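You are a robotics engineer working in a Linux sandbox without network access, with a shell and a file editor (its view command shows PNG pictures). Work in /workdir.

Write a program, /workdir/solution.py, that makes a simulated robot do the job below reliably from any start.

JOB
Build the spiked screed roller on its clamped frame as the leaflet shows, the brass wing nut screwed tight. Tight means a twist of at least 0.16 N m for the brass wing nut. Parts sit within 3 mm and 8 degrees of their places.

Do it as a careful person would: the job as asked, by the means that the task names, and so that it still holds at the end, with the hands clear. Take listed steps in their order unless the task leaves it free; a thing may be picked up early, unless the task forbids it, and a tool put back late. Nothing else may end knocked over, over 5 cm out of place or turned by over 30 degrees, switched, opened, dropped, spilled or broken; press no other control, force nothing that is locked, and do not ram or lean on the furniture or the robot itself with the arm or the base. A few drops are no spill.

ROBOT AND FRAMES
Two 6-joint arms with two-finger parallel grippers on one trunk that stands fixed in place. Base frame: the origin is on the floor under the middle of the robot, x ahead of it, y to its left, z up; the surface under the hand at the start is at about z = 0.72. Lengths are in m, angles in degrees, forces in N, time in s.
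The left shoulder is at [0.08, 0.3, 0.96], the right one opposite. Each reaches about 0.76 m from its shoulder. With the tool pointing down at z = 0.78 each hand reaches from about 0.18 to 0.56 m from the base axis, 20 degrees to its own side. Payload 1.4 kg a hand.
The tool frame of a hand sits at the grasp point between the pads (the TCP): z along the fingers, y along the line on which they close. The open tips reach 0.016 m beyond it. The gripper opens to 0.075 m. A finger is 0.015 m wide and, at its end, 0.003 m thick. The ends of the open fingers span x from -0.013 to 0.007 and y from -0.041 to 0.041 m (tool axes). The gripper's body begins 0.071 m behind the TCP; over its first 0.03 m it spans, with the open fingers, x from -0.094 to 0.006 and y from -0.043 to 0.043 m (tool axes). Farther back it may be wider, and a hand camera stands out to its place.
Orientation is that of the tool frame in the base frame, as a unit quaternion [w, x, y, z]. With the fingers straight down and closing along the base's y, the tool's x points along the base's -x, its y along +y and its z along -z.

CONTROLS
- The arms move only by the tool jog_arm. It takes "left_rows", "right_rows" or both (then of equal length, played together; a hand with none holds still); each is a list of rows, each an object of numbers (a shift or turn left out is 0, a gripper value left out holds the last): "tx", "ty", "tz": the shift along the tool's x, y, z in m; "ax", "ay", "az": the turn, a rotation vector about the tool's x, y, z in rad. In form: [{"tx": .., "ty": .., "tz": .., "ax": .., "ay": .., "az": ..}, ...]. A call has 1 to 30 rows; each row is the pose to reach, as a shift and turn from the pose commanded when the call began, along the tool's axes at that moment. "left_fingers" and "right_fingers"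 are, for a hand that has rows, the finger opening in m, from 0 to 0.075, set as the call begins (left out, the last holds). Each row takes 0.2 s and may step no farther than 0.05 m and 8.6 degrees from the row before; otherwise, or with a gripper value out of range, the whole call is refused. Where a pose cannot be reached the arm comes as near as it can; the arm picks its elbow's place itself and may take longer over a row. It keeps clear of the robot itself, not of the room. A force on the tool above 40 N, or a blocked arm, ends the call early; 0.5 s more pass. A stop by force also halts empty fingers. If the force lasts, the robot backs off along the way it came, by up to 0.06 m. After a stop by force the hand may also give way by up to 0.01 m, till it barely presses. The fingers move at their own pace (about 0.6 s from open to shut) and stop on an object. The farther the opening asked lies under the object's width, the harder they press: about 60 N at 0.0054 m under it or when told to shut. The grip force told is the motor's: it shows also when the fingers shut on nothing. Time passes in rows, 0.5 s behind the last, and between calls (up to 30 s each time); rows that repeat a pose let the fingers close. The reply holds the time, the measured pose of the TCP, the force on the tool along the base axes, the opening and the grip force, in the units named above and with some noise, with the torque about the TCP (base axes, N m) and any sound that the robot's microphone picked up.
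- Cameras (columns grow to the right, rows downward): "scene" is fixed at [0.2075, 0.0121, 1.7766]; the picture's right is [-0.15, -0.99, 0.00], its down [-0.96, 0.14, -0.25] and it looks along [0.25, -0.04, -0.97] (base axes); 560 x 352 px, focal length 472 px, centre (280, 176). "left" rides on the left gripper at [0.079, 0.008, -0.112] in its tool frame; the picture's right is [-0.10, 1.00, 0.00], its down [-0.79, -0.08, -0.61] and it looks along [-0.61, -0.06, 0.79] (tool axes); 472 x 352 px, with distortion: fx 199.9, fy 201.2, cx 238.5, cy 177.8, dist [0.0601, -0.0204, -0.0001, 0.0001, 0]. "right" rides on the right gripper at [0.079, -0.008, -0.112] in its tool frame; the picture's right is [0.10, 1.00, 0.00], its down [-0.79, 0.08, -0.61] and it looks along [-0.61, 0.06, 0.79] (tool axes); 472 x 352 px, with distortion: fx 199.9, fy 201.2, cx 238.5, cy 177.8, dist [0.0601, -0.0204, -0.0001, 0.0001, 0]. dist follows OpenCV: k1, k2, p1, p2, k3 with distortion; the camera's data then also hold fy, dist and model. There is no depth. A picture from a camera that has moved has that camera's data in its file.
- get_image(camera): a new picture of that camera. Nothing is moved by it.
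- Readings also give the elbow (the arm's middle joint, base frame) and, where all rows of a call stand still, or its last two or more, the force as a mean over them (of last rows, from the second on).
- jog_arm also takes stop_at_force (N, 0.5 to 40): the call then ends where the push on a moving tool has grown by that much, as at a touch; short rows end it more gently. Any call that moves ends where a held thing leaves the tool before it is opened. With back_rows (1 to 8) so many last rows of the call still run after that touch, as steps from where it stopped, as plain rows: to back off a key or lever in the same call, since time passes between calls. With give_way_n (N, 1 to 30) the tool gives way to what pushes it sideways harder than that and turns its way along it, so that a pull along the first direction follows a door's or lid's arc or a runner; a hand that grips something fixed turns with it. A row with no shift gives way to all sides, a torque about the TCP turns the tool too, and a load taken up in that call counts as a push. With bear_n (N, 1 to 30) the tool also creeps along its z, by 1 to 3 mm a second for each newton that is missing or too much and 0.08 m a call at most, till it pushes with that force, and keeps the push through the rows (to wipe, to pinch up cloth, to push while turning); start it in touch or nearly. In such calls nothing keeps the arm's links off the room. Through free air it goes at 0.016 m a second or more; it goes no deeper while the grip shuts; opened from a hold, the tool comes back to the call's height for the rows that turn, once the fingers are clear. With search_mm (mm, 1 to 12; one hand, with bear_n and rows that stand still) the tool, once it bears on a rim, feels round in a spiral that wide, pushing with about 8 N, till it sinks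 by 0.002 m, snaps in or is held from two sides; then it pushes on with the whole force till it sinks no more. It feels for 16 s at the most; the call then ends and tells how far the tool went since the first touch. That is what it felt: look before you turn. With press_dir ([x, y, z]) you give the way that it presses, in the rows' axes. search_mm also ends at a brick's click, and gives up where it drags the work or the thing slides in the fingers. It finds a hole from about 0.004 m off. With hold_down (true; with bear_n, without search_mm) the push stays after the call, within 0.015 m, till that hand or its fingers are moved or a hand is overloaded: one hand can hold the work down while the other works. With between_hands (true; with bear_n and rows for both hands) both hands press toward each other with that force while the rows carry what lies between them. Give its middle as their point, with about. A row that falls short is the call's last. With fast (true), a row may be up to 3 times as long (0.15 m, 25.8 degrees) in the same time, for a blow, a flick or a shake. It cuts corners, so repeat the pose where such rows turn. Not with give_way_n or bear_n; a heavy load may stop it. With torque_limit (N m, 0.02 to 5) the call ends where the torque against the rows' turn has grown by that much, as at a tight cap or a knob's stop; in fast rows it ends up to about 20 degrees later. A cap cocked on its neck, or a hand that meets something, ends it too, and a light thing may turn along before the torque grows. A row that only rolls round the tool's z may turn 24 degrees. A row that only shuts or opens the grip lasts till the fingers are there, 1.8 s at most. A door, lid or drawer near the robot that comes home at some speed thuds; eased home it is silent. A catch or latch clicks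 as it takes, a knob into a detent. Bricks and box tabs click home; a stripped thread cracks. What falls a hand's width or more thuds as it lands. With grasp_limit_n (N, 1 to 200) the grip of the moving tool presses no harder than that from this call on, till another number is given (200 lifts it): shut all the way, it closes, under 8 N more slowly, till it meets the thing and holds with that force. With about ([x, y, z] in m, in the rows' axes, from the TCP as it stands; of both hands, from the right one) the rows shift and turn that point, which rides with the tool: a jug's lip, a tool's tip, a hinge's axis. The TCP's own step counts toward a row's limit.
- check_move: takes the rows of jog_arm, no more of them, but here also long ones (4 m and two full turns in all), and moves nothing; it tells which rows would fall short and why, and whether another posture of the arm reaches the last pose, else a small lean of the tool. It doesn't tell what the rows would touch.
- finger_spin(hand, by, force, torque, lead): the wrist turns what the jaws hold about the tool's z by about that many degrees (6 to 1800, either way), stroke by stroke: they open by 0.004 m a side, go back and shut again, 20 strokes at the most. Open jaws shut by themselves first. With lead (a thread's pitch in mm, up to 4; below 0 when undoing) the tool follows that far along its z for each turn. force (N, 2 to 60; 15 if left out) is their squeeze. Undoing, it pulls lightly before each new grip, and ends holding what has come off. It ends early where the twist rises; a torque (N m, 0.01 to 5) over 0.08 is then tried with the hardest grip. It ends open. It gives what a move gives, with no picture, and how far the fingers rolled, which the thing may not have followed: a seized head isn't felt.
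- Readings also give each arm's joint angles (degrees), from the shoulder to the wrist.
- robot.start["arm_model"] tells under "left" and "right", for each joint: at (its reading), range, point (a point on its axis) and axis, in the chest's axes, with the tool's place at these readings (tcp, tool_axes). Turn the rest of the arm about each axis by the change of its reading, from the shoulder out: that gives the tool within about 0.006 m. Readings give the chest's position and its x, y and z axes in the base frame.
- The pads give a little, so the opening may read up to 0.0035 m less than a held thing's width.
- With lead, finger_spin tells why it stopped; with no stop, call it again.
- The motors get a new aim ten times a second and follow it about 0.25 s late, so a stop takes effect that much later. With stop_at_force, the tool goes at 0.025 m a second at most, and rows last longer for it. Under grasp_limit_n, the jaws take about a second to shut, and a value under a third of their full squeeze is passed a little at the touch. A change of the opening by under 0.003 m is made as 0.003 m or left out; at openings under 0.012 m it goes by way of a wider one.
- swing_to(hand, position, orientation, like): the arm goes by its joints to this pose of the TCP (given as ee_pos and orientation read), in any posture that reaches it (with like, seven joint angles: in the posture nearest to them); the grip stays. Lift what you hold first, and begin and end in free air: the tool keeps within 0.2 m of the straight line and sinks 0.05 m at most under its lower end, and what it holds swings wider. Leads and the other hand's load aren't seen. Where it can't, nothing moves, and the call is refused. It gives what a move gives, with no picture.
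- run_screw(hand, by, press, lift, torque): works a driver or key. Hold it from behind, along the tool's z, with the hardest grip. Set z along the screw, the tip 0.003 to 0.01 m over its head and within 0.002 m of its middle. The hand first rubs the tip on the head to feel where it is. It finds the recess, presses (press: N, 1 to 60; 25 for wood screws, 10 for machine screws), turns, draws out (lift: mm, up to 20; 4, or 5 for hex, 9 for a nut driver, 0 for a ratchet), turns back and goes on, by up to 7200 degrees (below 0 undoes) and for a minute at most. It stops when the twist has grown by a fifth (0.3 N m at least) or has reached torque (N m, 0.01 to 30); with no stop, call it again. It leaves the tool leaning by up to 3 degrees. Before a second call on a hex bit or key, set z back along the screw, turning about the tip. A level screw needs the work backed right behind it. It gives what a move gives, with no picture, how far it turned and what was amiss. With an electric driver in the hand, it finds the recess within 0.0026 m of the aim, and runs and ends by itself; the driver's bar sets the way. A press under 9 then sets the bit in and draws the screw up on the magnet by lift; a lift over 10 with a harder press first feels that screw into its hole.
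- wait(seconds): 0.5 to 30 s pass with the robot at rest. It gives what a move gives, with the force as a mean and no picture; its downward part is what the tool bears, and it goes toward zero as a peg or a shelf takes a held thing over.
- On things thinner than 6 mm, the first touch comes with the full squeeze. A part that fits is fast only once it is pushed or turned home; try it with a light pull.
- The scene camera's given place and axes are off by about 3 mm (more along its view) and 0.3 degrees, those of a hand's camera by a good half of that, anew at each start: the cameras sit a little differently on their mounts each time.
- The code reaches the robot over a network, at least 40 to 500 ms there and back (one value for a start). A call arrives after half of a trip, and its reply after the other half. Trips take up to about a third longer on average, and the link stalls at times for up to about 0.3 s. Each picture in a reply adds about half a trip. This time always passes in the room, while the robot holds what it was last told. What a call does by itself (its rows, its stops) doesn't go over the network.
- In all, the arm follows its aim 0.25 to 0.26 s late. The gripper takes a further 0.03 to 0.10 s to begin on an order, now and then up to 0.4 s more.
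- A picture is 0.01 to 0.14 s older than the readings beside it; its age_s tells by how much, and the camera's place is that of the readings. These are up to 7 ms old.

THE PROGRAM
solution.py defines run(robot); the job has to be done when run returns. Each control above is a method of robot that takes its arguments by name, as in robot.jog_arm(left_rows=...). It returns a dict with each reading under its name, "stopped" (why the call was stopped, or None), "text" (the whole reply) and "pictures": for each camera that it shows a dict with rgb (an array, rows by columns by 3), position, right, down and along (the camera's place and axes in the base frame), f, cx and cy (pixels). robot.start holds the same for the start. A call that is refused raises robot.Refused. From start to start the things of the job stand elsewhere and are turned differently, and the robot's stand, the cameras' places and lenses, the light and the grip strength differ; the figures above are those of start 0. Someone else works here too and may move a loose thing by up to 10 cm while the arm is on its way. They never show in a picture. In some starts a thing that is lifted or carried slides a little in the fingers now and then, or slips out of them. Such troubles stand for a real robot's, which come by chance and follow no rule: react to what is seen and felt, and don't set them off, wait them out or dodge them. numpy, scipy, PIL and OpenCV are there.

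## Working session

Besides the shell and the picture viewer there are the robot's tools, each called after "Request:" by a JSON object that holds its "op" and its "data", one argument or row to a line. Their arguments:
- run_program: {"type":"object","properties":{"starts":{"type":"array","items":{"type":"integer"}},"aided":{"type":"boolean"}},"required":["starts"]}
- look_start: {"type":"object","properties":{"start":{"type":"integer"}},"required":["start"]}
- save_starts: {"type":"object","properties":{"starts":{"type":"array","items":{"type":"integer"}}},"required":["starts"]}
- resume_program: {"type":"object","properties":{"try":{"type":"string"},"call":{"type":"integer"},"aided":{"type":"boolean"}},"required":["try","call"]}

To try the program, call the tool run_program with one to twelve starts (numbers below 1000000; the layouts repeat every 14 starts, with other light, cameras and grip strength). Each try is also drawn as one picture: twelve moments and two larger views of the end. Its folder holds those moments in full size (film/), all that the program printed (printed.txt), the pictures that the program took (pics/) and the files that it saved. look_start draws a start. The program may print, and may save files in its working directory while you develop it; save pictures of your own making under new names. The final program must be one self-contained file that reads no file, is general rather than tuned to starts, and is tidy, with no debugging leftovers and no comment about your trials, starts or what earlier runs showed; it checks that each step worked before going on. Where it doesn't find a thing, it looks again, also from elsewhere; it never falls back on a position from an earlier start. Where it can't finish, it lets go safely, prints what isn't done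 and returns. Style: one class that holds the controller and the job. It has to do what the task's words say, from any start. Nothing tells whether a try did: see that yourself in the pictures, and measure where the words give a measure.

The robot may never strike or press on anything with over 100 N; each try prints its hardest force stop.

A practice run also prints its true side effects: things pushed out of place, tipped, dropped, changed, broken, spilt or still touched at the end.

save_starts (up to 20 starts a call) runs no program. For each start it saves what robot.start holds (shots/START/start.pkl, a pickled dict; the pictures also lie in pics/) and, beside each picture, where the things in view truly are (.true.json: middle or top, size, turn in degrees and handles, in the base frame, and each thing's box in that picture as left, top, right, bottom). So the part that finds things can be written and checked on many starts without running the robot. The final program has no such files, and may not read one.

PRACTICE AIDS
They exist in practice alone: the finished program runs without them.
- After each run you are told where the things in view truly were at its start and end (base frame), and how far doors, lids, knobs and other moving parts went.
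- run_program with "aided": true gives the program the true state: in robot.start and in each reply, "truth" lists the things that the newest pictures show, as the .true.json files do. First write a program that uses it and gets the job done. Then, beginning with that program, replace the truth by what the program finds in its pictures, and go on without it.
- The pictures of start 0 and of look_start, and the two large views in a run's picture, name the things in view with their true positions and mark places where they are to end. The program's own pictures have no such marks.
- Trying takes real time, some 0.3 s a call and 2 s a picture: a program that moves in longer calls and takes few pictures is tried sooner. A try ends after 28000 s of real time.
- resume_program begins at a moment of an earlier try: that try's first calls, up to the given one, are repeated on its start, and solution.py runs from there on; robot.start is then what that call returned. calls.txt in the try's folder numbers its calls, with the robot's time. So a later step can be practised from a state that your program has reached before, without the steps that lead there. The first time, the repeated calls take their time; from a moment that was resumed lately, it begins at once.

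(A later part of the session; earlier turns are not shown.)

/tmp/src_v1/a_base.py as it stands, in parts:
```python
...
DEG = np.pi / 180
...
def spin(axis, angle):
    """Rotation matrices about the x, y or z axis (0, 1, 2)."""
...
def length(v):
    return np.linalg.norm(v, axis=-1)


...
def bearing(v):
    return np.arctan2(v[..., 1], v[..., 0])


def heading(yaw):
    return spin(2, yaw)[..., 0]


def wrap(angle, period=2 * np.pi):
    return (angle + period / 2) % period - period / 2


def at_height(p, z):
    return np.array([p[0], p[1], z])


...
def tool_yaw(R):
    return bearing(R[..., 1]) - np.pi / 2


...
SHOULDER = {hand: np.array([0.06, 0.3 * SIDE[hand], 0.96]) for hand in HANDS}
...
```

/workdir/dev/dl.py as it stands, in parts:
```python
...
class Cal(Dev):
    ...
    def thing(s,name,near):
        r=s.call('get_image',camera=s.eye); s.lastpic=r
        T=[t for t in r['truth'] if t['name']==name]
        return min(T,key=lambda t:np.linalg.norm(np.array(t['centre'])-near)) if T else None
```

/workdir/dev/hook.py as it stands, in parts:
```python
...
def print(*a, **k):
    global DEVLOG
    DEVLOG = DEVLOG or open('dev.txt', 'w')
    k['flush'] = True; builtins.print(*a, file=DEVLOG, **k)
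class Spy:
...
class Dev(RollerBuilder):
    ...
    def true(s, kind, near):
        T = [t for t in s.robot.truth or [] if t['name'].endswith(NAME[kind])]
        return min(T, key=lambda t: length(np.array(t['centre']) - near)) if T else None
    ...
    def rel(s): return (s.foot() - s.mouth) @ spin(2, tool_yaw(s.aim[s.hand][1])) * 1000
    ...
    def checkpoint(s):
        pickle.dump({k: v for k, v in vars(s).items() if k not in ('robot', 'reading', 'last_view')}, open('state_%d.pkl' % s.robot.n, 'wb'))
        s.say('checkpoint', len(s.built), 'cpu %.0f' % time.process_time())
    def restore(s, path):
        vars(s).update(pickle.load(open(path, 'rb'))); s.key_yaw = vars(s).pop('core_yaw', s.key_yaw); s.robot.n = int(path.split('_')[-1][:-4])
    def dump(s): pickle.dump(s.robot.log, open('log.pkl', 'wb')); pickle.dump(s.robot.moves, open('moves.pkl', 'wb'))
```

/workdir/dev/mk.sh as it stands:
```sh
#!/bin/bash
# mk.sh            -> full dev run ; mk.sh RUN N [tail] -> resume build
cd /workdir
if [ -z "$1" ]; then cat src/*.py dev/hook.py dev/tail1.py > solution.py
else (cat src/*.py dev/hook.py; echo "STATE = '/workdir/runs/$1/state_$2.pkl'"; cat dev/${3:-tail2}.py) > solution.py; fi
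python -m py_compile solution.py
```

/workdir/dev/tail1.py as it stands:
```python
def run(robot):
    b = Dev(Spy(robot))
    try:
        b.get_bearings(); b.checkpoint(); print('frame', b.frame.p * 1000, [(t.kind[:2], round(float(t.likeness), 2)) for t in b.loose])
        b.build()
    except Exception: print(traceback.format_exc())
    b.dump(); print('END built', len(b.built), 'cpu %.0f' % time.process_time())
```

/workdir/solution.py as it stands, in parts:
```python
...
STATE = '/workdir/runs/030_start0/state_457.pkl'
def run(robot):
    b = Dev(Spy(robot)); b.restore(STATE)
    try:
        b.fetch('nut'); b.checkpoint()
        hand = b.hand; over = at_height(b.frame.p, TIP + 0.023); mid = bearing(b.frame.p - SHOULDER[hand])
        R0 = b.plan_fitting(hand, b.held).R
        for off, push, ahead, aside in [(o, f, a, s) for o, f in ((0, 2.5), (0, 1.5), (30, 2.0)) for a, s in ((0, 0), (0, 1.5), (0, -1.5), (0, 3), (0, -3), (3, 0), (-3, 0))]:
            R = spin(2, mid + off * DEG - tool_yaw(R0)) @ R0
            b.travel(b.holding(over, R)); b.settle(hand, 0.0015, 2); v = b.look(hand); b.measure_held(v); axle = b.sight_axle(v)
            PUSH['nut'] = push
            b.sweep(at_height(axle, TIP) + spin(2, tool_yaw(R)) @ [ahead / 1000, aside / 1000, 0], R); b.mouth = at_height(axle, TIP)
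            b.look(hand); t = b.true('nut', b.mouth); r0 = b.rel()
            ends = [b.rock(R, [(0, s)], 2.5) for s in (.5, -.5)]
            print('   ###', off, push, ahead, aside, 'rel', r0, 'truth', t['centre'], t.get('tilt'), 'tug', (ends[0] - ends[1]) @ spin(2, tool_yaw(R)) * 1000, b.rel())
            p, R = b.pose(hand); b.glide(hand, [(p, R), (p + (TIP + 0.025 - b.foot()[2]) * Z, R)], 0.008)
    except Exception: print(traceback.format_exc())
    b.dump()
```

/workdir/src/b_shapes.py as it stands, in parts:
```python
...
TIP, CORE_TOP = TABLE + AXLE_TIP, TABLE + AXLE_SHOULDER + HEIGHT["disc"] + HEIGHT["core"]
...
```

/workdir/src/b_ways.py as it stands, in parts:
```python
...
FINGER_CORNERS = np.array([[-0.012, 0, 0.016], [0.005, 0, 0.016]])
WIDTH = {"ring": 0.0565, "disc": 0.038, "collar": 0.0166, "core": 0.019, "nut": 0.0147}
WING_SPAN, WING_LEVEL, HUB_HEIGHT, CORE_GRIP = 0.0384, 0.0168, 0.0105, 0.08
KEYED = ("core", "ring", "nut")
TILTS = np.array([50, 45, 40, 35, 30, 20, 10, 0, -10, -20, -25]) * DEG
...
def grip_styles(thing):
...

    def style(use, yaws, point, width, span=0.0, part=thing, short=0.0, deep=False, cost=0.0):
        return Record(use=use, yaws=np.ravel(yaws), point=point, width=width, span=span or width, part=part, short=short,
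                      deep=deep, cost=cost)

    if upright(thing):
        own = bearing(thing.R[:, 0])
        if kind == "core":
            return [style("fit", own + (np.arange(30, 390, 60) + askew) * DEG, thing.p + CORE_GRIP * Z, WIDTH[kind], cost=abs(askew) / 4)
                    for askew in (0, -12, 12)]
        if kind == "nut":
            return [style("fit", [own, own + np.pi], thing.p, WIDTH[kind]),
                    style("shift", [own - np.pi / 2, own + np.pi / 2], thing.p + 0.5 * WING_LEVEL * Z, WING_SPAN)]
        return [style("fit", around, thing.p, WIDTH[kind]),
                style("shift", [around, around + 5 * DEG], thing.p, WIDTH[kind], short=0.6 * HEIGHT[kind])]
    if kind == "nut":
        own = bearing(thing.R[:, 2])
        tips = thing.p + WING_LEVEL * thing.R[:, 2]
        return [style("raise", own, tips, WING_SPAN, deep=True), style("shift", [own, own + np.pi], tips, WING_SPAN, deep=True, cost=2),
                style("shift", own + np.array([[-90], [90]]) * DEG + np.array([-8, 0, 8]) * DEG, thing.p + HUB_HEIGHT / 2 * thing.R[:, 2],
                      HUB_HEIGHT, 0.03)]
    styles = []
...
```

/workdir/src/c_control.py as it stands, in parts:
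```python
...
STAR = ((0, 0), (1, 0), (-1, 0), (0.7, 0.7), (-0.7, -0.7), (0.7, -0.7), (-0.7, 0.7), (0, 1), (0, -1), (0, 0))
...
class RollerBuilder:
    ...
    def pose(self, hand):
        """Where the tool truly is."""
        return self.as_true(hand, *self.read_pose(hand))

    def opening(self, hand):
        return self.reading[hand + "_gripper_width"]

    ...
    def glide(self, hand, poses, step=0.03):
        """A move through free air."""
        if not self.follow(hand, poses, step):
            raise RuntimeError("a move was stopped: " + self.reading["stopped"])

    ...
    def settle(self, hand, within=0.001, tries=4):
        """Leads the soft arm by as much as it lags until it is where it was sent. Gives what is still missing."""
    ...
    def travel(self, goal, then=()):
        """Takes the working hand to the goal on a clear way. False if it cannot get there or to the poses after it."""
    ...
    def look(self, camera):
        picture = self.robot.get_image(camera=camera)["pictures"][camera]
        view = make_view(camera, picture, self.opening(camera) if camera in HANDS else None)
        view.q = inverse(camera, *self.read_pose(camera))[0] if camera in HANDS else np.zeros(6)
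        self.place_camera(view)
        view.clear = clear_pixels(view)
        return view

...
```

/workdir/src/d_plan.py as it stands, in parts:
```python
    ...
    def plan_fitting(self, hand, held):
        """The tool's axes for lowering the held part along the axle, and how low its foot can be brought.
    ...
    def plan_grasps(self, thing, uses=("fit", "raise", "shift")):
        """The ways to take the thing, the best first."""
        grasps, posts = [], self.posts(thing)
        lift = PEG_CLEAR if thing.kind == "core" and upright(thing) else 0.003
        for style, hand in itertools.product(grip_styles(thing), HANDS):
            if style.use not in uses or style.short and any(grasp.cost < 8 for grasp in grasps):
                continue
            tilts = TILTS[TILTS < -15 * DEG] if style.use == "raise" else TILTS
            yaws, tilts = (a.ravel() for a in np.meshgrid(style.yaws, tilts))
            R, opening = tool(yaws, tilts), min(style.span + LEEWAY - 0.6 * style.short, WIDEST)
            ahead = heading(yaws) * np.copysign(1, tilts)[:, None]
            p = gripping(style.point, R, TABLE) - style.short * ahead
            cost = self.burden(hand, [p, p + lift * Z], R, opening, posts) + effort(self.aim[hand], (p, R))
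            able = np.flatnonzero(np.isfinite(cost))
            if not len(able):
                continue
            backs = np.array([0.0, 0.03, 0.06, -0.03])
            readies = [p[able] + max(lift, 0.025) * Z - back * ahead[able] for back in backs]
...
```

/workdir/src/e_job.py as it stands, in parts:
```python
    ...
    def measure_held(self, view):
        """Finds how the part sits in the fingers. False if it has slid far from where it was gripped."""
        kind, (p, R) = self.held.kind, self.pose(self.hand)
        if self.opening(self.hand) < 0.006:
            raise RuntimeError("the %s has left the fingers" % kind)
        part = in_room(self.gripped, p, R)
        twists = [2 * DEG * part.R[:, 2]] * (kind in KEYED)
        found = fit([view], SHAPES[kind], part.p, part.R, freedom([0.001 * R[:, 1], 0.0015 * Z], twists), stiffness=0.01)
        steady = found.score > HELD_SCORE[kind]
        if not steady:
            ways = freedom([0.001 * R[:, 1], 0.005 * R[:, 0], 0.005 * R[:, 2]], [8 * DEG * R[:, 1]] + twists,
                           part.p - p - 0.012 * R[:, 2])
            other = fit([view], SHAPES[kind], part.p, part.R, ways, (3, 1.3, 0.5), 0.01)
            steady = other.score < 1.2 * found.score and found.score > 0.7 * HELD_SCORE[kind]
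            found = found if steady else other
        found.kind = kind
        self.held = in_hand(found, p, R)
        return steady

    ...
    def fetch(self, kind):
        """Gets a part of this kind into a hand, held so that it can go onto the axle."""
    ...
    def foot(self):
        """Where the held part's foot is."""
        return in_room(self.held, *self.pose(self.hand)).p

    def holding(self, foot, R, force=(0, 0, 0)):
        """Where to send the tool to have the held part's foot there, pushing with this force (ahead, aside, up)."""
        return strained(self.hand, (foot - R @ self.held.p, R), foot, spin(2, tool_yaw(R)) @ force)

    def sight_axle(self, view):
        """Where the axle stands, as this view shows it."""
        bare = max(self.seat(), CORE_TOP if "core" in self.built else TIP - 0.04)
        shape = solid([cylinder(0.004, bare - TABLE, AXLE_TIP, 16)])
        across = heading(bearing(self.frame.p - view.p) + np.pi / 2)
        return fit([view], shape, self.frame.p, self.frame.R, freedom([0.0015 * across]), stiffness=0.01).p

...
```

```bash
cd /workdir; grep "sweep\|slid on\|\] held" runs/030_start0/dev.txt | cut -c1-150
```

```text
[105 105s] held ['0.69'] change [0.  0.7 0.5] [-0.  0.  0.] vs truth [-3.1 -0.5  0. ] tilt 0/0
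[108 114s] sweep disc right [ -1.4  -0.1 -15.1] yaw 31 off -1 tilt 45 axle 0.41 at -0.6
[114 122s] slid on t-0.3,3.8 t-0.3,-3.1 to 0.8304 of 0.8342 in 6 calls
[138 147s] held ['0.46'] change [ 0.   0.3 -0.2] [ 0.  -0.   0.5] vs truth [-3.   0.9 -0.1] tilt 1/1 dyaw -0
[140 155s] sweep core right [-1.2 -1.  -9.4] yaw 29 off -3 tilt 40 axle 0.46 at 0.7
[151 175s] slid on *-20 t-0.2,3.9 t-0.5,-4.6 to 0.7778 of 0.7740 in 11 calls
[171 206s] held ['0.49'] change [ 0.  -0.1  0.9] [-0.   0.  -1.2] vs truth [-2.7 -2.  -0.7] tilt 0/2 dyaw -2
[174 215s] sweep ring right [ -1.9  -0.3 -10.1] yaw 28 off -4 tilt 45 axle 0.49 at -1.9
[180 228s] slid on *-19 t-0.7,4.4 t-0.6,-2.9 to 0.8347 of 0.8349 in 6 calls
[201 259s] held ['0.47'] change [ 0.  -0.1  0.4] [-0.  -0.  -0.2] vs truth [-2.7 -0.8  0.4] tilt 0/0 dyaw 1
[205 269s] sweep ring right [ -2.6  -1.2 -11.1] yaw 36 off 4 tilt 45 axle 0.48 at -1.0
[210 276s] slid on t-0.8,3.8 t-1.1,-4.1 to 0.8352 of 0.8353 in 5 calls
[229 303s] held ['0.48'] change [-0.   0.3  1.5] [ 0.  -0.   0.1] vs truth [-3.7 -0.4 -0.1] tilt 0/0 dyaw -0
[233 314s] sweep ring right [ -2.    0.8 -13.2] yaw 35 off 3 tilt 45 axle 0.56 at -0.4
[238 320s] slid on t-0.6,3.7 t-1.1,-4.1 to 0.8324 of 0.8361 in 5 calls
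[257 346s] held ['0.51'] change [ 0.   0.1 -0.8] [-0.  -0.  -0.1] vs truth [-3.8 -0.8 -0.3] tilt 0/1 dyaw -0
[259 355s] sweep ring right [-0.1 -1.4 -4.7] yaw 20 off -12 tilt 45 axle 0.41 at -0.7
[267 374s] slid on *-5 *-16 t-1.1,3.6 t-0.6,-4.3 to 0.8354 of 0.8341 in 8 calls
[290 402s] held ['0.44'] change [-0.  -0.1  0.7] [0.  0.  0.1] vs truth [-4.2  0.5 -0.3] tilt 0/1 dyaw -0
[294 413s] sweep ring right [ -3.1  -1.  -15.1] yaw 27 off -5 tilt 45 axle 0.58 at 0.4
[299 419s] slid on t-1.4,2.5 t-1.5,-5.1 to 0.8385 of 0.8380 in 5 calls
[331 456s] held ['0.46'] change [0.  0.2 1.6] [0.  0.  0.4] vs truth [-4.  -1.3  0.5] tilt 0/1 dyaw -0
[334 466s] sweep ring right [ -2.3  -0.3 -12.7] yaw 31 off -1 tilt 40 axle 0.39 at -1.7
[339 472s] slid on t-1.1,5.0 t-1.5,-2.7 to 0.8543 of 0.8540 in 5 calls
[364 503s] held ['0.43'] change [0.  0.  2.2] [-0.  -0.   0.7] vs truth [-2.2 -5.3  0.2] tilt 0/2 dyaw 0
[367 513s] sweep ring left [ -1.7  -0.4 -16.6] yaw -41 off 1 tilt 30 axle 0.44 at -2.3
[371 518s] slid on t-1.7,5.0 t-1.0,-3.1 to 0.8704 of 0.8700 in 4 calls
[389 537s] held ['0.39'] change [ 0.  -0.4 -1.4] [ 0.   0.  -0.2] vs truth [ 2.  -4.3 -0.6] tilt 0/0 dyaw -1
[393 548s] sweep ring left [  0.5  -2.2 -16.4] yaw -73 off -31 tilt 50 axle 0.29 at -1.1
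[396 551s] slid on t-0.1,4.0 t3.0,-3.7 to 0.8855 of 0.8860 in 3 calls
[416 575s] held ['0.53'] change [ 0.   0.2 -1.6] [-0. -0.  0.] vs truth [ 0.3 -3.6 -0.9] tilt 0/1
[418 583s] sweep disc left [  0.1  -1.3 -13.9] yaw -43 off -1 tilt 45 axle 0.34 at -0.6
[422 588s] slid on t0.8,3.3 t1.7,-4.2 to 0.9040 of 0.9020 in 4 calls
[444 615s] held ['0.67'] change [0.  0.6 1.9] [ 0.  0. -0.] vs truth [-4.3  1.   0.2] tilt 0/0
[448 625s] sweep collar right [ 0.  -1.5 -9. ] yaw 28 off -4 tilt 20 axle 0.52 at 0.7
[452 634s] slid on *-19 t-1.3,2.4 t-1.3,-4.5 to 0.9154 of 0.9140 in 4 calls
[512 704s] held ['0.49'] change [ 0.  -0.1  1.4] [-0.  -0.   1.3] vs truth [-0.4  3.8  0.8] tilt 0/0 dyaw 1
[514 712s] sweep nut right [ 9.   3.6 -7.9] yaw 86 off 54 tilt 40 axle 0.44 at 0.6
[543 757s] held ['0.53'] change [ 0.  -0.1  0.7] [-0.  -0.   1.5] vs truth [-0.2  3.4 -0.1] tilt 0/0 dyaw 3
[547 766s] sweep nut right [ 8.7  5.  -7. ] yaw 86 off 54 tilt 35 axle 0.38 at 0.9
[554 780s] held ['0.53'] change [-0.   0.1  0.7] [ 0.  -0.   0.5] vs truth [-2.   2.3 -0.7] tilt 0/1 dyaw 2
[558 789s] sweep nut right [-0.5  2.  -2.2] yaw 87 off 55 tilt 35 axle 0.27 at -0.6
```

```bash
cd /workdir; cat > dev/tail4.py <<'EOF'
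def lean(R, a): return R @ spin(1, -a * DEG)
def sweep2(b, mouth, R, a, down, fwd, x0, x1, star):
    hand, ahead = b.hand, heading(tool_yaw(R))
    start = mouth + x0 * ahead
    b.glide(hand, [b.holding(at_height(start, b.foot()[2]), lean(R, a)), b.holding(start + 0.006 * Z, lean(R, a))], 0.008)
    b.settle(hand, 0.001, 2); r0 = b.rel()
    path = [b.holding(start + 0.005 * (1 - s) * Z, lean(R, a), (0, 0, -s * s * down)) for s in np.linspace(0.2, 1, 5)]
    b.glide(hand, path); r1 = b.rel()
    if a:
        b.glide(hand, [b.holding(start + (x1 - x0) * s * ahead, lean(R, a), (s * fwd, 0, -down)) for s in np.linspace(0, 1, 14)])
    r2 = b.rel(); foot = b.foot()
    if a: b.glide(hand, [b.holding(foot, lean(R, a * s), (s * fwd / 2, 0, -down)) for s in np.linspace(1, 0, 8)])
    r3 = b.rel()
    if star: b.glide(hand, [b.holding(at_height(mouth, b.foot()[2]), R, (star * x, star * y, -down)) for x, y in STAR for _ in range(2)], 0.015)
    return r0, r1, r2, r3
def run(robot):
    b = Dev(Spy(robot)); b.restore(STATE)
    try:
        hand = b.hand; over = at_height(b.frame.p, TIP + 0.023); mid = bearing(b.frame.p - SHOULDER[hand])
        R0 = b.plan_fitting(hand, b.held).R
        R = spin(2, mid - tool_yaw(R0)) @ R0
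        b.travel(b.holding(over, R)); b.settle(hand, 0.0015, 2); v = b.look(hand); b.measure_held(v); axle = b.sight_axle(v); print(b.axle_note)
        b.mouth = at_height(axle, TIP)
        for par in ((10, 2.5, 2.5, -.004, .004, 0), (18, 2.5, 1.5, -.003, .003, 0), (0, 2.5, 0, 0, 0, 2.0), (10, 4, 2, -.003, .002, 2.0)):
          for ahead, aside in ((0, 0), (0, 1), (0, -1), (0, 2), (0, -2), (2, 0), (-2, 0)):
            rs = sweep2(b, b.mouth + spin(2, tool_yaw(R)) @ [ahead / 1000, aside / 1000, 0], R, *par)
            b.look(hand); t = b.true('nut', b.mouth); d = (np.array(t['centre']) - [.458, -.050, .9455]) @ spin(2, tool_yaw(R)) * 1000
            print('###', par[:3], ahead, aside, 'OK ' if length(d[:2]) < 1.6 and d[2] < -1 else '-- ', *rs, b.rel(), 'truth', d, t.get('tilt'), 'm %.0f' % wrap(t['yaw'] - tool_yaw(R) / DEG, 180), b.opening(hand))
            p, R1 = b.pose(hand); b.glide(hand, [(p, R1), (p + (TIP + 0.018 - b.foot()[2]) * Z, R1)], 0.008)
    except Exception: print(traceback.format_exc())
    b.dump()
EOF
dev/mk.sh 035_start0 509 tail4
```

```text
(no output)
```

Request:
{"op": "resume_program", "data": {
  "try": "035_start0",
  "call": 509,
  "aided": true
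}}

```text
start 0: the program ran to its end; ended at 915 s after 123 calls; force stops 1, the hardest at 40 N; side effects: sr nut is still touched; picture: runs/036_start0/film.png
truly, at the start (base frame, m): six-sided core middle [0.508, -0.156, 0.798], turned -96.0 degrees; spike ring middle [0.308, -0.086, 0.728], turned 174.0 degrees; spike ring middle [0.394, -0.1, 0.728], turned -7.0 degrees; spike ring middle [0.439, 0.061, 0.728], turned -27.0 degrees; spike ring middle [0.443, 0.186, 0.728], turned -119.0 degrees; spike ring middle [0.33, 0.232, 0.728], turned 45.0 degrees; spike ring middle [0.539, 0.131, 0.728], turned -2.0 degrees; spike ring middle [0.633, 0.009, 0.728], turned 121.0 degrees; spike ring middle [0.645, 0.155, 0.728], turned -83.0 degrees; end disc middle [0.574, -0.259, 0.726], turned 6.0 degrees; end disc middle [0.433, -0.184, 0.726], turned 179.0 degrees; steel collar middle [0.424, -0.308, 0.725], turned -45.0 degrees; brass wing nut middle [0.434, -0.378, 0.728], turned 26.0 degrees; square walnut block middle [0.413, 0.342, 0.73], turned -91.0 degrees; short walnut block middle [0.343, 0.325, 0.73], turned -91.0 degrees; short walnut block middle [0.483, 0.325, 0.73], turned -89.0 degrees
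truly, at the end (base frame, m): spike ring middle [0.458, -0.05, 0.814], turned 118.0 degrees; spike ring middle [0.458, -0.05, 0.782], turned -2.0 degrees; spike ring middle [0.458, -0.05, 0.798], turned -2.0 degrees; spike ring middle [0.458, -0.05, 0.845], turned -122.0 degrees; spike ring middle [0.458, -0.05, 0.861], turned -2.0 degrees; spike ring middle [0.458, -0.05, 0.829], turned -2.0 degrees; spike ring middle [0.458, -0.051, 0.893], turned 118.0 degrees; spike ring middle [0.458, -0.05, 0.877], turned -122.0 degrees; end disc middle [0.457, -0.05, 0.908], turned 136.0 degrees; steel collar middle [0.458, -0.051, 0.919], turned 59.0 degrees; brass wing nut middle [0.459, -0.05, 0.947], turned 13.0 degrees; long walnut block middle [0.343, 0.445, 0.73], turned -90.0 degrees; roller leaflet middle [0.802, 0.026, 0.853], turned -91.0 degrees; long walnut block middle [0.413, 0.445, 0.73], turned -89.0 degrees; short walnut block middle [0.343, 0.325, 0.73], turned -91.0 degrees; parquet frame middle [0.442, 0.65, 0.736], turned -90.0 degrees
truly, parts that move: blue mailer left inner wall turns from 90 (shut) to 0 (open) degrees: -0 at the start, -0 to -0 on the way, -0 at the end; blue mailer left wall top turns from 90 (shut) to 0 (open) degrees: -0 at the start, -0 to -0 on the way, -0 at the end
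```

```bash
cd /workdir; cat runs/036_start0/dev.txt | tr -s ' '
```

```text
[512 712s] held ['0.47'] change [ 0. -0.4 0.9] [-0. 0. -1.7] vs truth [-3.9 0.4 0.1] tilt 0/0 dyaw 9
axle 0.13 at -1.2
### (10, 2.5, 2.5) 0 0 OK [-5. 0.1 5.5] [-5.3 0.6 -2.9] [-0.7 -0.9 -1.4] [-2.3 -0.9 -2.1] [-2.3 -0.9 -2.1] truth [ 0. 0. -1.5] 0 m -20 0.0138
### (10, 2.5, 2.5) 0 1 -- [-3.5 2.6 5.1] [-8. 2.6 -0.9] [ 9.1 2.2 -0.6] [ 8.9 3. -6.7] [ 8.9 3. -6.7] truth [11. 2.5 -7.5] 3 m -20 0.0138
### (10, 2.5, 2.5) 0 -1 -- [-4.5 -1. 6.1] [-7.3 -1. -1.2] [ 9. -1. -0.6] [ 9.6 -0.2 -2.8] [ 9.6 -0.2 -2.8] truth [13.9 -0.5 -3.5] 5 m -19 0.0138
### (10, 2.5, 2.5) 0 2 OK [-3.5 1.9 7.5] [-4.3 2.3 -0.5] [-2.2 0.7 -0.5] [-3.8 -0.6 -1.6] [-3.8 -0.6 -1.6] truth [ 0. 0. -1.5] 0 m -20 0.0138
### (10, 2.5, 2.5) 0 -2 -- [-4.7 -2.3 5.6] [-8.2 -2.5 -1.1] [ 7.7 -2. 0.4] [ 6.9 -1.2 -1.5] [ 6.9 -1.2 -1.5] truth [11.7 -0.3 -2.5] 3 m -19 0.0138
### (10, 2.5, 2.5) 2 0 OK [-2. 0.5 7.6] [-3.8 -0.3 -0.4] [-2.7 -0.8 -0.4] [-4.2 -0.4 -1.1] [-4.2 -0.4 -1.1] truth [ 0. 0. -1.5] 0 m -19 0.0138
### (10, 2.5, 2.5) -2 0 -- [-6.3 0. 4.7] [-6.5 0.3 1.2] [6.7 1.2 0.5] [ 6.7 1.7 -1.3] [ 6.7 1.7 -1.3] truth [11.3 1.1 -1.5] 1 m -20 0.0138
### (18, 2.5, 1.5) 0 0 -- [-2.5 0.5 4.8] [-3. -0.2 1.4] [0.6 0.9 1.3] [0.5 1. 0.2] [0.5 1. 0.2] truth [ 5. 0.4 -0.5] 6 m -18 0.0138
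### (18, 2.5, 1.5) 0 1 -- [-3.1 1.2 6.2] [-3.4 1.4 0.6] [4.4 1. 0.8] [ 5.6 0.5 -0.7] [ 5.6 0.5 -0.7] truth [10.8 0.3 -1.5] 6 m -19 0.0138
### (18, 2.5, 1.5) 0 -1 -- [-2.6 -0.9 4.7] [-3.2 0.9 0.8] [ 3.1 -1. 1.2] [ 3.1 -1.6 0.1] [ 3.1 -1.6 0.1] truth [ 8.1 -0.3 -0.5] 6 m -19 0.0138
### (18, 2.5, 1.5) 0 2 -- [-4. 2.5 4.5] [-3.2 2.8 0.4] [2.4 1.2 1.1] [ 3.2 1.6 -0.1] [ 3.2 1.6 -0.1] truth [ 7.4 2.4 -0.5] 6 m -19 0.0138
### (18, 2.5, 1.5) 0 -2 -- [-3.3 -1.6 5.2] [-3.8 -1.9 0.2] [ 4.7 -2. 1.1] [ 5.3 -1.4 -0.4] [ 5.3 -1.4 -0.4] truth [ 9.7 -1.4 -1.5] 6 m -19 0.0138
### (18, 2.5, 1.5) 2 0 -- [-0.5 -0.5 5.3] [-1.9 -0.9 0.7] [ 4.9 -0.4 1. ] [ 5.1 -0.3 -0.9] [ 5.1 -0.3 -0.9] truth [ 9.7 -1.4 -1.5] 6 m -19 0.0138
### (18, 2.5, 1.5) -2 0 -- [-5.6 0.3 4.2] [-7.4 0.8 -1.1] [0.1 0.2 0.7] [-0.4 0.5 0.9] [-0.4 0.5 0.9] truth [3.6 0.1 0.5] 8 m -19 0.0138
### (0, 2.5, 0) 0 0 -- [-0.5 0.4 5.6] [-1.4 0. 0.8] [-1.4 0. 0.8] [-1.4 0. 0.8] [ 0.6 -3.7 -0.3] truth [ 5.4 -4.6 -0.5] 5 m -20 0.0138
### (0, 2.5, 0) 0 1 -- [0.4 1.2 6.5] [-1.5 1.4 0.2] [-1.5 1.4 0.2] [-1.5 1.4 0.2] [ -7.1 11.9 -12.7] truth [ -2.6 14.6 -14.5] 9 m -18 0.0138
 STOP 632 jog_arm stopped in row 5 (right hand): the force on the tool passed its limit at 40 N (the readings are from after the stop); the commanded pose is now the measured one
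Traceback (most recent call last):
 File "solution.py", line 1723, in run
 rs = sweep2(b, b.mouth + spin(2, tool_yaw(R)) @ [ahead / 1000, aside / 1000, 0], R, *par)
 File "solution.py", line 1705, in sweep2
 b.glide(hand, path); r1 = b.rel()
 ~~~~~~~^^^^^^^^^^^^
 File "solution.py", line 904, in glide
 raise RuntimeError("a move was stopped: " + self.reading["stopped"])
RuntimeError: a move was stopped: stopped in row 5 (right hand): the force on the tool passed its limit at 40 N (the readings are from after the stop); the commanded pose is now the measured one
```

```bash
cd /workdir
python - <<'EOF'
import sys; sys.path[:0]=['dev']; from sub import sub
sub('src/b_ways.py','''            return [style("fit", [own, own + np.pi], thing.p, WIDTH[kind]),
                    style("shift", [own - np.pi / 2, own + np.pi / 2], thing.p + 0.5 * WING_LEVEL * Z, WING_SPAN)]
''','''            return [style("fit", yaw, thing.p + 0.015 * (Z - heading(yaw)), WIDTH[kind], 0.012, tilts=(24, 46))
                    for yaw in (own, own + np.pi)] + [
                style("shift", own + np.arange(4) * np.pi / 2, thing.p + 0.5 * WING_LEVEL * Z, WING_SPAN)]
''') if 0 else None
sub('src/b_ways.py','''            return [style("fit", [own, own + np.pi], thing.p, WIDTH[kind]),
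                    style("shift", [own - np.pi / 2, own + np.pi / 2], thing.p + 0.5 * WING_LEVEL * Z, WING_SPAN)]
''','''            return [*(style("fit", yaw, thing.p + 0.015 * (Z - heading(yaw)), WIDTH[kind], 0.012, tilts=(24, 46))
                      for yaw in (own, own + np.pi)),
                    style("shift", [own, own + np.pi], thing.p, HUB_WIDTH),
                    style("shift", [own - np.pi / 2, own + np.pi / 2], thing.p + 0.5 * WING_LEVEL * Z, WING_SPAN)]
''')
sub('src/b_ways.py','''    def style(use, yaws, point, width, span=0.0, part=thing, short=0.0, deep=False, cost=0.0):
        return Record(use=use, yaws=np.ravel(yaws), point=point, width=width, span=span or width, part=part, short=short,
                      deep=deep, cost=cost)
''','''    def style(use, yaws, point, width, span=0.0, part=thing, short=0.0, deep=False, cost=0.0, tilts=(-90, 90)):
        low, high = (-90, -15) if use == "raise" else tilts
        return Record(use=use, yaws=np.ravel(yaws), tilts=TILTS[(TILTS > low * DEG) & (TILTS < high * DEG)], point=point,
                      width=width, span=span or width, part=part, short=short, deep=deep, cost=cost)
''')
sub('src/b_ways.py','''"core": 0.019, "nut": 0.0147}
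WING_SPAN, WING_LEVEL, HUB_HEIGHT, CORE_GRIP = 0.0384, 0.0168, 0.0105, 0.08
''','''"core": 0.019, "nut": 0.002}
WING_SPAN, WING_LEVEL, HUB_WIDTH, HUB_HEIGHT, CORE_GRIP = 0.0384, 0.0168, 0.0147, 0.0105, 0.08
''')
sub('src/d_plan.py','''            tilts = TILTS[TILTS < -15 * DEG] if style.use == "raise" else TILTS
            yaws, tilts = (a.ravel() for a in np.meshgrid(style.yaws, tilts))
''','''            yaws, tilts = (a.ravel() for a in np.meshgrid(style.yaws, style.tilts))
''')
sub('src/e_job.py','''        if self.opening(self.hand) < 0.006:
            raise RuntimeError("the %s has left the fingers" % kind)
''','''        if self.opening(self.hand) < WIDTH[kind] - 0.006:
            raise RuntimeError("the %s has left the fingers" % kind)
''')
s=open('dev/tail4.py').read()
s=s.replace("        hand = b.hand; over","        b.fetch('nut'); b.checkpoint()\n        hand = b.hand; over")
s=s.replace("((10, 2.5, 2.5, -.004, .004, 0), (18, 2.5, 1.5, -.003, .003, 0), (0, 2.5, 0, 0, 0, 2.0), (10, 4, 2, -.003, .002, 2.0))","((22, 2.5, 2, -.004, .002, 0), (12, 2.5, 2, -.004, .002, 0), (30, 2.5, 2, -.004, .002, 0))")
open('dev/tail4.py','w').write(s)
EOF
dev/mk.sh 030_start0 457 tail4
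```

```text
(no output)
```

Request:
{"op": "resume_program", "data": {
  "try": "030_start0",
  "call": 457,
  "aided": true
}}

```text
start 0: the program ran to its end; ended at 765 s after 89 calls; force stops 0; side effects: none; picture: runs/037_start0/film.png
truly, at the start (base frame, m): six-sided core middle [0.508, -0.156, 0.798], turned -96.0 degrees; spike ring middle [0.308, -0.086, 0.728], turned 174.0 degrees; spike ring middle [0.394, -0.1, 0.728], turned -7.0 degrees; spike ring middle [0.439, 0.061, 0.728], turned -27.0 degrees; spike ring middle [0.443, 0.186, 0.728], turned -119.0 degrees; spike ring middle [0.33, 0.232, 0.728], turned 45.0 degrees; spike ring middle [0.539, 0.131, 0.728], turned -2.0 degrees; spike ring middle [0.633, 0.009, 0.728], turned 121.0 degrees; spike ring middle [0.645, 0.155, 0.728], turned -83.0 degrees; end disc middle [0.574, -0.259, 0.726], turned 6.0 degrees; end disc middle [0.433, -0.184, 0.726], turned 179.0 degrees; steel collar middle [0.424, -0.308, 0.725], turned -45.0 degrees; brass wing nut middle [0.434, -0.378, 0.728], turned 26.0 degrees; square walnut block middle [0.413, 0.342, 0.73], turned -91.0 degrees; short walnut block middle [0.343, 0.325, 0.73], turned -91.0 degrees; short walnut block middle [0.483, 0.325, 0.73], turned -89.0 degrees
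truly, at the end (base frame, m): spike ring middle [0.458, -0.05, 0.814], turned 118.0 degrees; spike ring middle [0.458, -0.05, 0.782], turned -2.0 degrees; spike ring middle [0.458, -0.05, 0.798], turned -2.0 degrees; spike ring middle [0.458, -0.05, 0.845], turned -122.0 degrees; spike ring middle [0.458, -0.05, 0.861], turned -2.0 degrees; spike ring middle [0.458, -0.05, 0.829], turned -2.0 degrees; spike ring middle [0.458, -0.051, 0.893], turned 118.0 degrees; spike ring middle [0.458, -0.05, 0.877], turned -122.0 degrees; end disc middle [0.458, -0.05, 0.908], turned 136.0 degrees; steel collar middle [0.458, -0.05, 0.919], turned 51.0 degrees; brass wing nut middle [0.458, -0.05, 0.941], turned 33.0 degrees; long walnut block middle [0.343, 0.445, 0.73], turned -90.0 degrees; long walnut block middle [0.413, 0.445, 0.73], turned -89.0 degrees; short walnut block middle [0.343, 0.325, 0.73], turned -91.0 degrees; parquet frame middle [0.442, 0.65, 0.736], turned -90.0 degrees; roller leaflet middle [0.802, 0.026, 0.853], turned -91.0 degrees
truly, parts that move: blue mailer left inner wall turns from 90 (shut) to 0 (open) degrees: -0 at the start, -0 to -0 on the way, -0 at the end; blue mailer left wall top turns from 90 (shut) to 0 (open) degrees: -0 at the start, -0 to -0 on the way, -0 at the end; blue mailer left outer wall turns from 90 (shut) to 0 (open) degrees: -0 at the start, -0 to -0 on the way, -0 at the end
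```

```bash
cd /workdir; cat runs/037_start0/dev.txt | tr -s ' ' | cut -c1-190
```

```text
[460 642s] approach nut right shift yaw 35 tilt -20 cost 14.0 [ 425.2 -369.4 728. ]
[461 642s] locate True score 0.50/0.50 moved [-0.7 -0.9 0. ] vs truth [-4.9 0.9 0. ] tilt 90/90 dyaw -1
[468 650s] picked close look 0.50 [-0. -0.2 -0.7] widths [0.0131] lead [ 0.1 -1.6 0.3]
[475 660s] set down nut [ 410.6 -309.8 728. ] lying
[478 665s] approach nut right raise yaw 6 tilt -20 cost 0.8 [ 410.6 -309.8 728. ]
[479 665s] locate True score 0.45/0.45 moved [ 0.1 -1.1 0. ] vs truth [-4. -2. 0.3] tilt 89/90 dyaw 0
[490 678s] picked close look 0.56 [0. 0.3 0.8] widths [0.0371] lead [ 1.1 -0.2 1.1]
[491 678s] held ['0.47'] change [0. 0.6 0.7] [-0.4 -0. -0. ] vs truth [-2.5 -1.5 1.4] tilt 90/90 dyaw -0
[498 693s] set down nut [ 421. -337. 720.] upright
[501 698s] approach nut right fit yaw 31 tilt 35 cost 1.9 [ 421. -337. 720.]
[502 698s] locate True score 0.45/0.47 moved [1.5 2.6 0. ] vs truth [-2.8 -0.7 0.5] tilt 0/0 dyaw 3
[509 706s] picked close look 0.47 [-0. 0.1 0.8] widths [0.0022] lead [-0.2 -0.7 -0.5]
[509 706s] checkpoint 12 cpu 8
[513 711s] held ['0.65'] change [0. 1. 1.5] [ 0. -0. -0.7] vs truth [-3.6 1. 0.4] tilt 0/0 dyaw -1
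axle 0.13 at -1.4
### (22, 2.5, 2) 0 0 OK [-4. -0.2 4.7] [-5.2 0. -2.8] [-0.2 -0.2 -5.8] [ -0.4 0.6 -10.1] [ -0.4 0.6 -10.1] truth [ 0.8 -0.5 -9.5] 1 m 1 0.0022
### (22, 2.5, 2) 0 1 OK [4.2 1.5 3.6] [3.5 0.9 2.4] [4.2 1.1 2.1] [-2.2 1.2 -4.6] [-2.2 1.2 -4.6] truth [ 0. 0. -4.5] 0 m 1 0.0022
### (22, 2.5, 2) 0 -1 OK [ 1.6 -0. 6.3] [ 0.5 -0. 3.9] [1.2 0.1 4.7] [-4.4 0.5 -0.6] [-4.4 0.5 -0.6] truth [ 0. 0. -4.5] 0 m 1 0.0022
### (22, 2.5, 2) 0 2 OK [-2.4 1.3 7.9] [-2.9 2.5 6. ] [-2.3 1.1 6.1] [-7.6 0.5 1.3] [-7.6 0.5 1.3] truth [ 0. 0. -4.5] 0 m 1 0.0022
 STOP 546 jog_arm stopped in row 4 (right hand): the held thing left the tool; the commanded pose is now the measured one
Traceback (most recent call last):
 File "solution.py", line 1726, in run
 rs = sweep2(b, b.mouth + spin(2, tool_yaw(R)) @ [ahead / 1000, aside / 1000, 0], R, *par)
 File "solution.py", line 1704, in sweep2
 b.glide(hand, [b.holding(at_height(start, b.foot()[2]), lean(R, a)), b.holding(start + 0.006 * Z, lean(R, a))], 0.008)
 ~~~~~~~^^^^^^^^^^^^^^^^^^^^^^^^^^^^^^^^^^^^^^^^^^^^^^^^^^^^^^^^^^^^^^^^^^^^^^^^^^^^^^^^^^^^^^^^^^^^^^^^^^^^^^^^^^^^^^^
 File "solution.py", line 907, in glide
 raise RuntimeError("a move was stopped: " + self.reading["stopped"])
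RuntimeError: a move was stopped: stopped in row 4 (right hand): the held thing left the tool; the commanded pose is now the measured one
```

```bash
cd /workdir
python - <<'EOF'
s=open('/workdir/dev/tail4.py').read()
s=s.replace("        b.fetch('nut'); b.checkpoint()\n","")
s=s.replace("((22, 2.5, 2, -.004, .002, 0), (12, 2.5, 2, -.004, .002, 0), (30, 2.5, 2, -.004, .002, 0))","((6, 2.5, 2, -.004, .002, 0), (10, 2.5, 2, -.004, .002, 0), (14, 2.5, 2, -.004, .002, 0))")
s=s.replace("            p, R1 = b.pose(hand); b.glide","            if d[2] < -3 and length(d[:2]) < 2: raise SystemError\n            p, R1 = b.pose(hand); b.glide")
open('/workdir/dev/tail4.py','w').write(s)
EOF
dev/mk.sh 037_start0 509 tail4
```

```text
(no output)
```

Request:
{"op": "resume_program", "data": {
  "try": "037_start0",
  "call": 509,
  "aided": true
}}

```text
start 0: the program ran to its end; ended at 949 s after 147 calls; force stops 0; side effects: sr nut is still touched; picture: runs/038_start0/film.png
truly, at the start (base frame, m): six-sided core middle [0.508, -0.156, 0.798], turned -96.0 degrees; spike ring middle [0.308, -0.086, 0.728], turned 174.0 degrees; spike ring middle [0.394, -0.1, 0.728], turned -7.0 degrees; spike ring middle [0.439, 0.061, 0.728], turned -27.0 degrees; spike ring middle [0.443, 0.186, 0.728], turned -119.0 degrees; spike ring middle [0.33, 0.232, 0.728], turned 45.0 degrees; spike ring middle [0.539, 0.131, 0.728], turned -2.0 degrees; spike ring middle [0.633, 0.009, 0.728], turned 121.0 degrees; spike ring middle [0.645, 0.155, 0.728], turned -83.0 degrees; end disc middle [0.574, -0.259, 0.726], turned 6.0 degrees; end disc middle [0.433, -0.184, 0.726], turned 179.0 degrees; steel collar middle [0.424, -0.308, 0.725], turned -45.0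 degrees; brass wing nut middle [0.434, -0.378, 0.728], turned 26.0 degrees; square walnut block middle [0.413, 0.342, 0.73], turned -91.0 degrees; short walnut block middle [0.343, 0.325, 0.73], turned -91.0 degrees; short walnut block middle [0.483, 0.325, 0.73], turned -89.0 degrees
truly, at the end (base frame, m): spike ring middle [0.458, -0.05, 0.814], turned 118.0 degrees; spike ring middle [0.458, -0.05, 0.782], turned -2.0 degrees; spike ring middle [0.458, -0.05, 0.798], turned -2.0 degrees; spike ring middle [0.458, -0.05, 0.845], turned -122.0 degrees; spike ring middle [0.458, -0.05, 0.861], turned -2.0 degrees; spike ring middle [0.458, -0.05, 0.829], turned -2.0 degrees; spike ring middle [0.458, -0.051, 0.893], turned 118.0 degrees; spike ring middle [0.458, -0.05, 0.877], turned -122.0 degrees; end disc middle [0.458, -0.05, 0.768], turned 42.0 degrees; end disc middle [0.458, -0.05, 0.908], turned 136.0 degrees; steel collar middle [0.458, -0.05, 0.919], turned 51.0 degrees; brass wing nut middle [0.458, -0.05, 0.936], turned 33.0 degrees; peg block middle [0.506, -0.156, 0.74], turned -96.0 degrees; long walnut block middle [0.343, 0.445, 0.73], turned -90.0 degrees; roller leaflet middle [0.802, 0.026, 0.853], turned -91.0 degrees; long walnut block middle [0.413, 0.445, 0.73], turned -89.0 degrees
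truly, parts that move: blue mailer left inner wall turns from 90 (shut) to 0 (open) degrees: -0 at the start, -0 to -0 on the way, -0 at the end; blue mailer left wall top turns from 90 (shut) to 0 (open) degrees: -0 at the start, -0 to -0 on the way, -0 at the end; blue mailer left outer wall turns from 90 (shut) to 0 (open) degrees: -0 at the start, -0 to -0 on the way, -0 at the end
```

```bash
cd /workdir; cat runs/038_start0/dev.txt | tr -s ' ' | cut -c1-190
```

```text
[512 710s] held ['0.57'] change [-0. 0.9 2.8] [-0. 0. -0.9] vs truth [-4.8 1.8 1.9] tilt 0/0 dyaw -1
axle 0.15 at -1.5
### (6, 2.5, 2) 0 0 -- [-4.4 -0.2 5.3] [-6.7 0.4 -0. ] [5.9 1. 0.7] [ 6.1 1.4 -0.1] [ 6.1 1.4 -0.1] truth [10.3 -0.6 -0.5] 0 m -0 0.0022
### (6, 2.5, 2) 0 1 -- [-5. 0.9 5.8] [-8.1 0.1 -0.8] [4.4 1.5 1.1] [2.3 1.1 0.2] [2.3 1.1 0.2] truth [ 8.1 -0.3 -0.5] 0 m -0 0.0022
### (6, 2.5, 2) 0 -1 OK [-4.8 -1. 5.1] [-5.7 -0.3 -0.4] [-4.9 0.4 -0.3] [-5.9 1.6 -1.4] [-5.9 1.6 -1.4] truth [ 0. 0. -1.5] 0 m 1 0.0022
### (6, 2.5, 2) 0 2 OK [-4.8 2. 4.9] [-6.5 2.7 -0.2] [-5.6 2.2 -0.1] [-7.1 2.5 -1. ] [-7.1 2.5 -1. ] truth [ 0. 0. -1.5] 0 m -0 0.0022
### (6, 2.5, 2) 0 -2 -- [-4.9 -2.2 4.6] [-6.5 -2.1 0.5] [ 5.3 -2.2 -0.2] [ 5. -1.9 -1.4] [ 5. -1.9 -1.4] truth [12.3 -3. -1.5] 0 m -0 0.0022
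### (6, 2.5, 2) 2 0 -- [-1.9 0.8 5.7] [-3.5 0. -0.1] [ 8.8 0.4 -1.1] [11.7 0.9 -6.1] [11.7 0.9 -6.1] truth [19.2 -1.4 -6.5] 1 m -0 0.0022
### (6, 2.5, 2) -2 0 OK [-5.6 0.6 6.2] [-7.3 1.8 0.2] [-6.4 1.4 0.4] [-7.8 1.8 -0.8] [-7.8 1.8 -0.8] truth [ 0. 0. -1.5] 0 m -0 0.0022
### (10, 2.5, 2) 0 0 -- [-4.9 0.1 4.5] [-5.1 -0.1 0.5] [ 5. -0.2 -0.1] [ 4.9 -0.2 -1.4] [ 4.9 -0.2 -1.4] truth [12.5 -0.8 -1.5] 1 m -0 0.0022
### (10, 2.5, 2) 0 1 -- [-4.7 1.3 6.6] [-5.4 1.2 0.4] [ 6.2 1.6 -0.2] [ 8.9 1.8 -3.7] [ 8.9 1.8 -3.7] truth [16.6 0.2 -4.5] 1 m -0 0.0022
### (10, 2.5, 2) 0 -1 -- [-4.1 -1.3 4. ] [-5.5 -0.8 -0.2] [ 5.6 -0.7 -0.3] [ 5.8 -0.7 -1.6] [ 5.8 -0.7 -1.6] truth [13.4 -1.3 -2.5] 1 m -0 0.0022
### (10, 2.5, 2) 0 2 -- [-4.1 2. 6.8] [-5.3 1.1 0.5] [ 4.2 1.9 -0.4] [ 4.3 0.6 -1.3] [ 4.3 0.6 -1.3] truth [12.2 0.6 -1.5] 1 m -0 0.0022
### (10, 2.5, 2) 0 -2 -- [-4.5 -1.8 4.8] [-6.6 -0.6 -0.2] [ 4.9 -2. -0.4] [ 4.4 -2.4 -1.5] [ 4.4 -2.4 -1.5] truth [12.3 -3. -2.5] 0 m -0 0.0022
### (10, 2.5, 2) 2 0 -- [-2.7 -1.7 5.1] [-5.2 -0.8 -0.1] [ 6.3 -1.4 -0.1] [ 6.1 -0.7 -1.8] [ 6.1 -0.7 -1.8] truth [14.5 -3.2 -2.5] 1 m -0 0.0022
### (10, 2.5, 2) -2 0 -- [-6.4 -0.2 4.6] [-7.6 -1.4 0.2] [ 1.8 -0.3 0.7] [ 3. -0.5 -1.1] [ 3. -0.5 -1.1] truth [10.6 -1.9 -1.5] 1 m -0 0.0022
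### (14, 2.5, 2) 0 0 -- [-3.9 -0.1 6.7] [-6. -1. 0.8] [ 3.6 -0.2 -0.5] [ 3.2 -1.2 -2. ] [ 3.2 -1.2 -2. ] truth [11.4 -2.5 -1.5] 1 m -0 0.0022
### (14, 2.5, 2) 0 1 -- [-4.6 0.8 6.4] [-5.2 1.4 -0.2] [ 5.1 1.7 -1.2] [ 5.2 0.6 -2.5] [ 5.2 0.6 -2.5] truth [12.5 -0.8 -2.5] 1 m -0 0.0022
### (14, 2.5, 2) 0 -1 -- [-4.7 -0.9 3.9] [-6.6 -1. -0.2] [ 2.2 -1.6 -0.8] [ 2.2 -2.4 -2.5] [ 2.2 -2.4 -2.5] truth [10.9 -3.3 -1.5] 1 m -0 0.0022
### (14, 2.5, 2) 0 2 -- [-4.4 1.7 6. ] [-7.7 2.5 -1.1] [ 1.2 2.3 -0.8] [ 1.3 2.4 -1.7] [ 1.3 2.4 -1.7] truth [ 8.6 0.5 -0.5] 1 m -0 0.0022
### (14, 2.5, 2) 0 -2 -- [-3.2 -2. 7.1] [-6.2 -1.4 -1. ] [ 3.4 -2.9 -2.2] [ 2.7 -3.7 -4.1] [ 2.7 -3.7 -4.1] truth [10.4 -4.2 -1.5] 1 m -0 0.0022
### (14, 2.5, 2) 2 0 OK [-3. -0.1 3.5] [-6.8 0.8 -5.3] [ -6.4 0.6 -15.1] [ -8.8 1.3 -17.6] [ -8.8 1.3 -17.6] truth [ 0. 0. -9.5] 6 m 1 0.0022
Traceback (most recent call last):
 File "solution.py", line 1728, in run
 if d[2] < -3 and length(d[:2]) < 2: raise SystemError
 ^^^^^^^^^^^^^^^^^
SystemError
```

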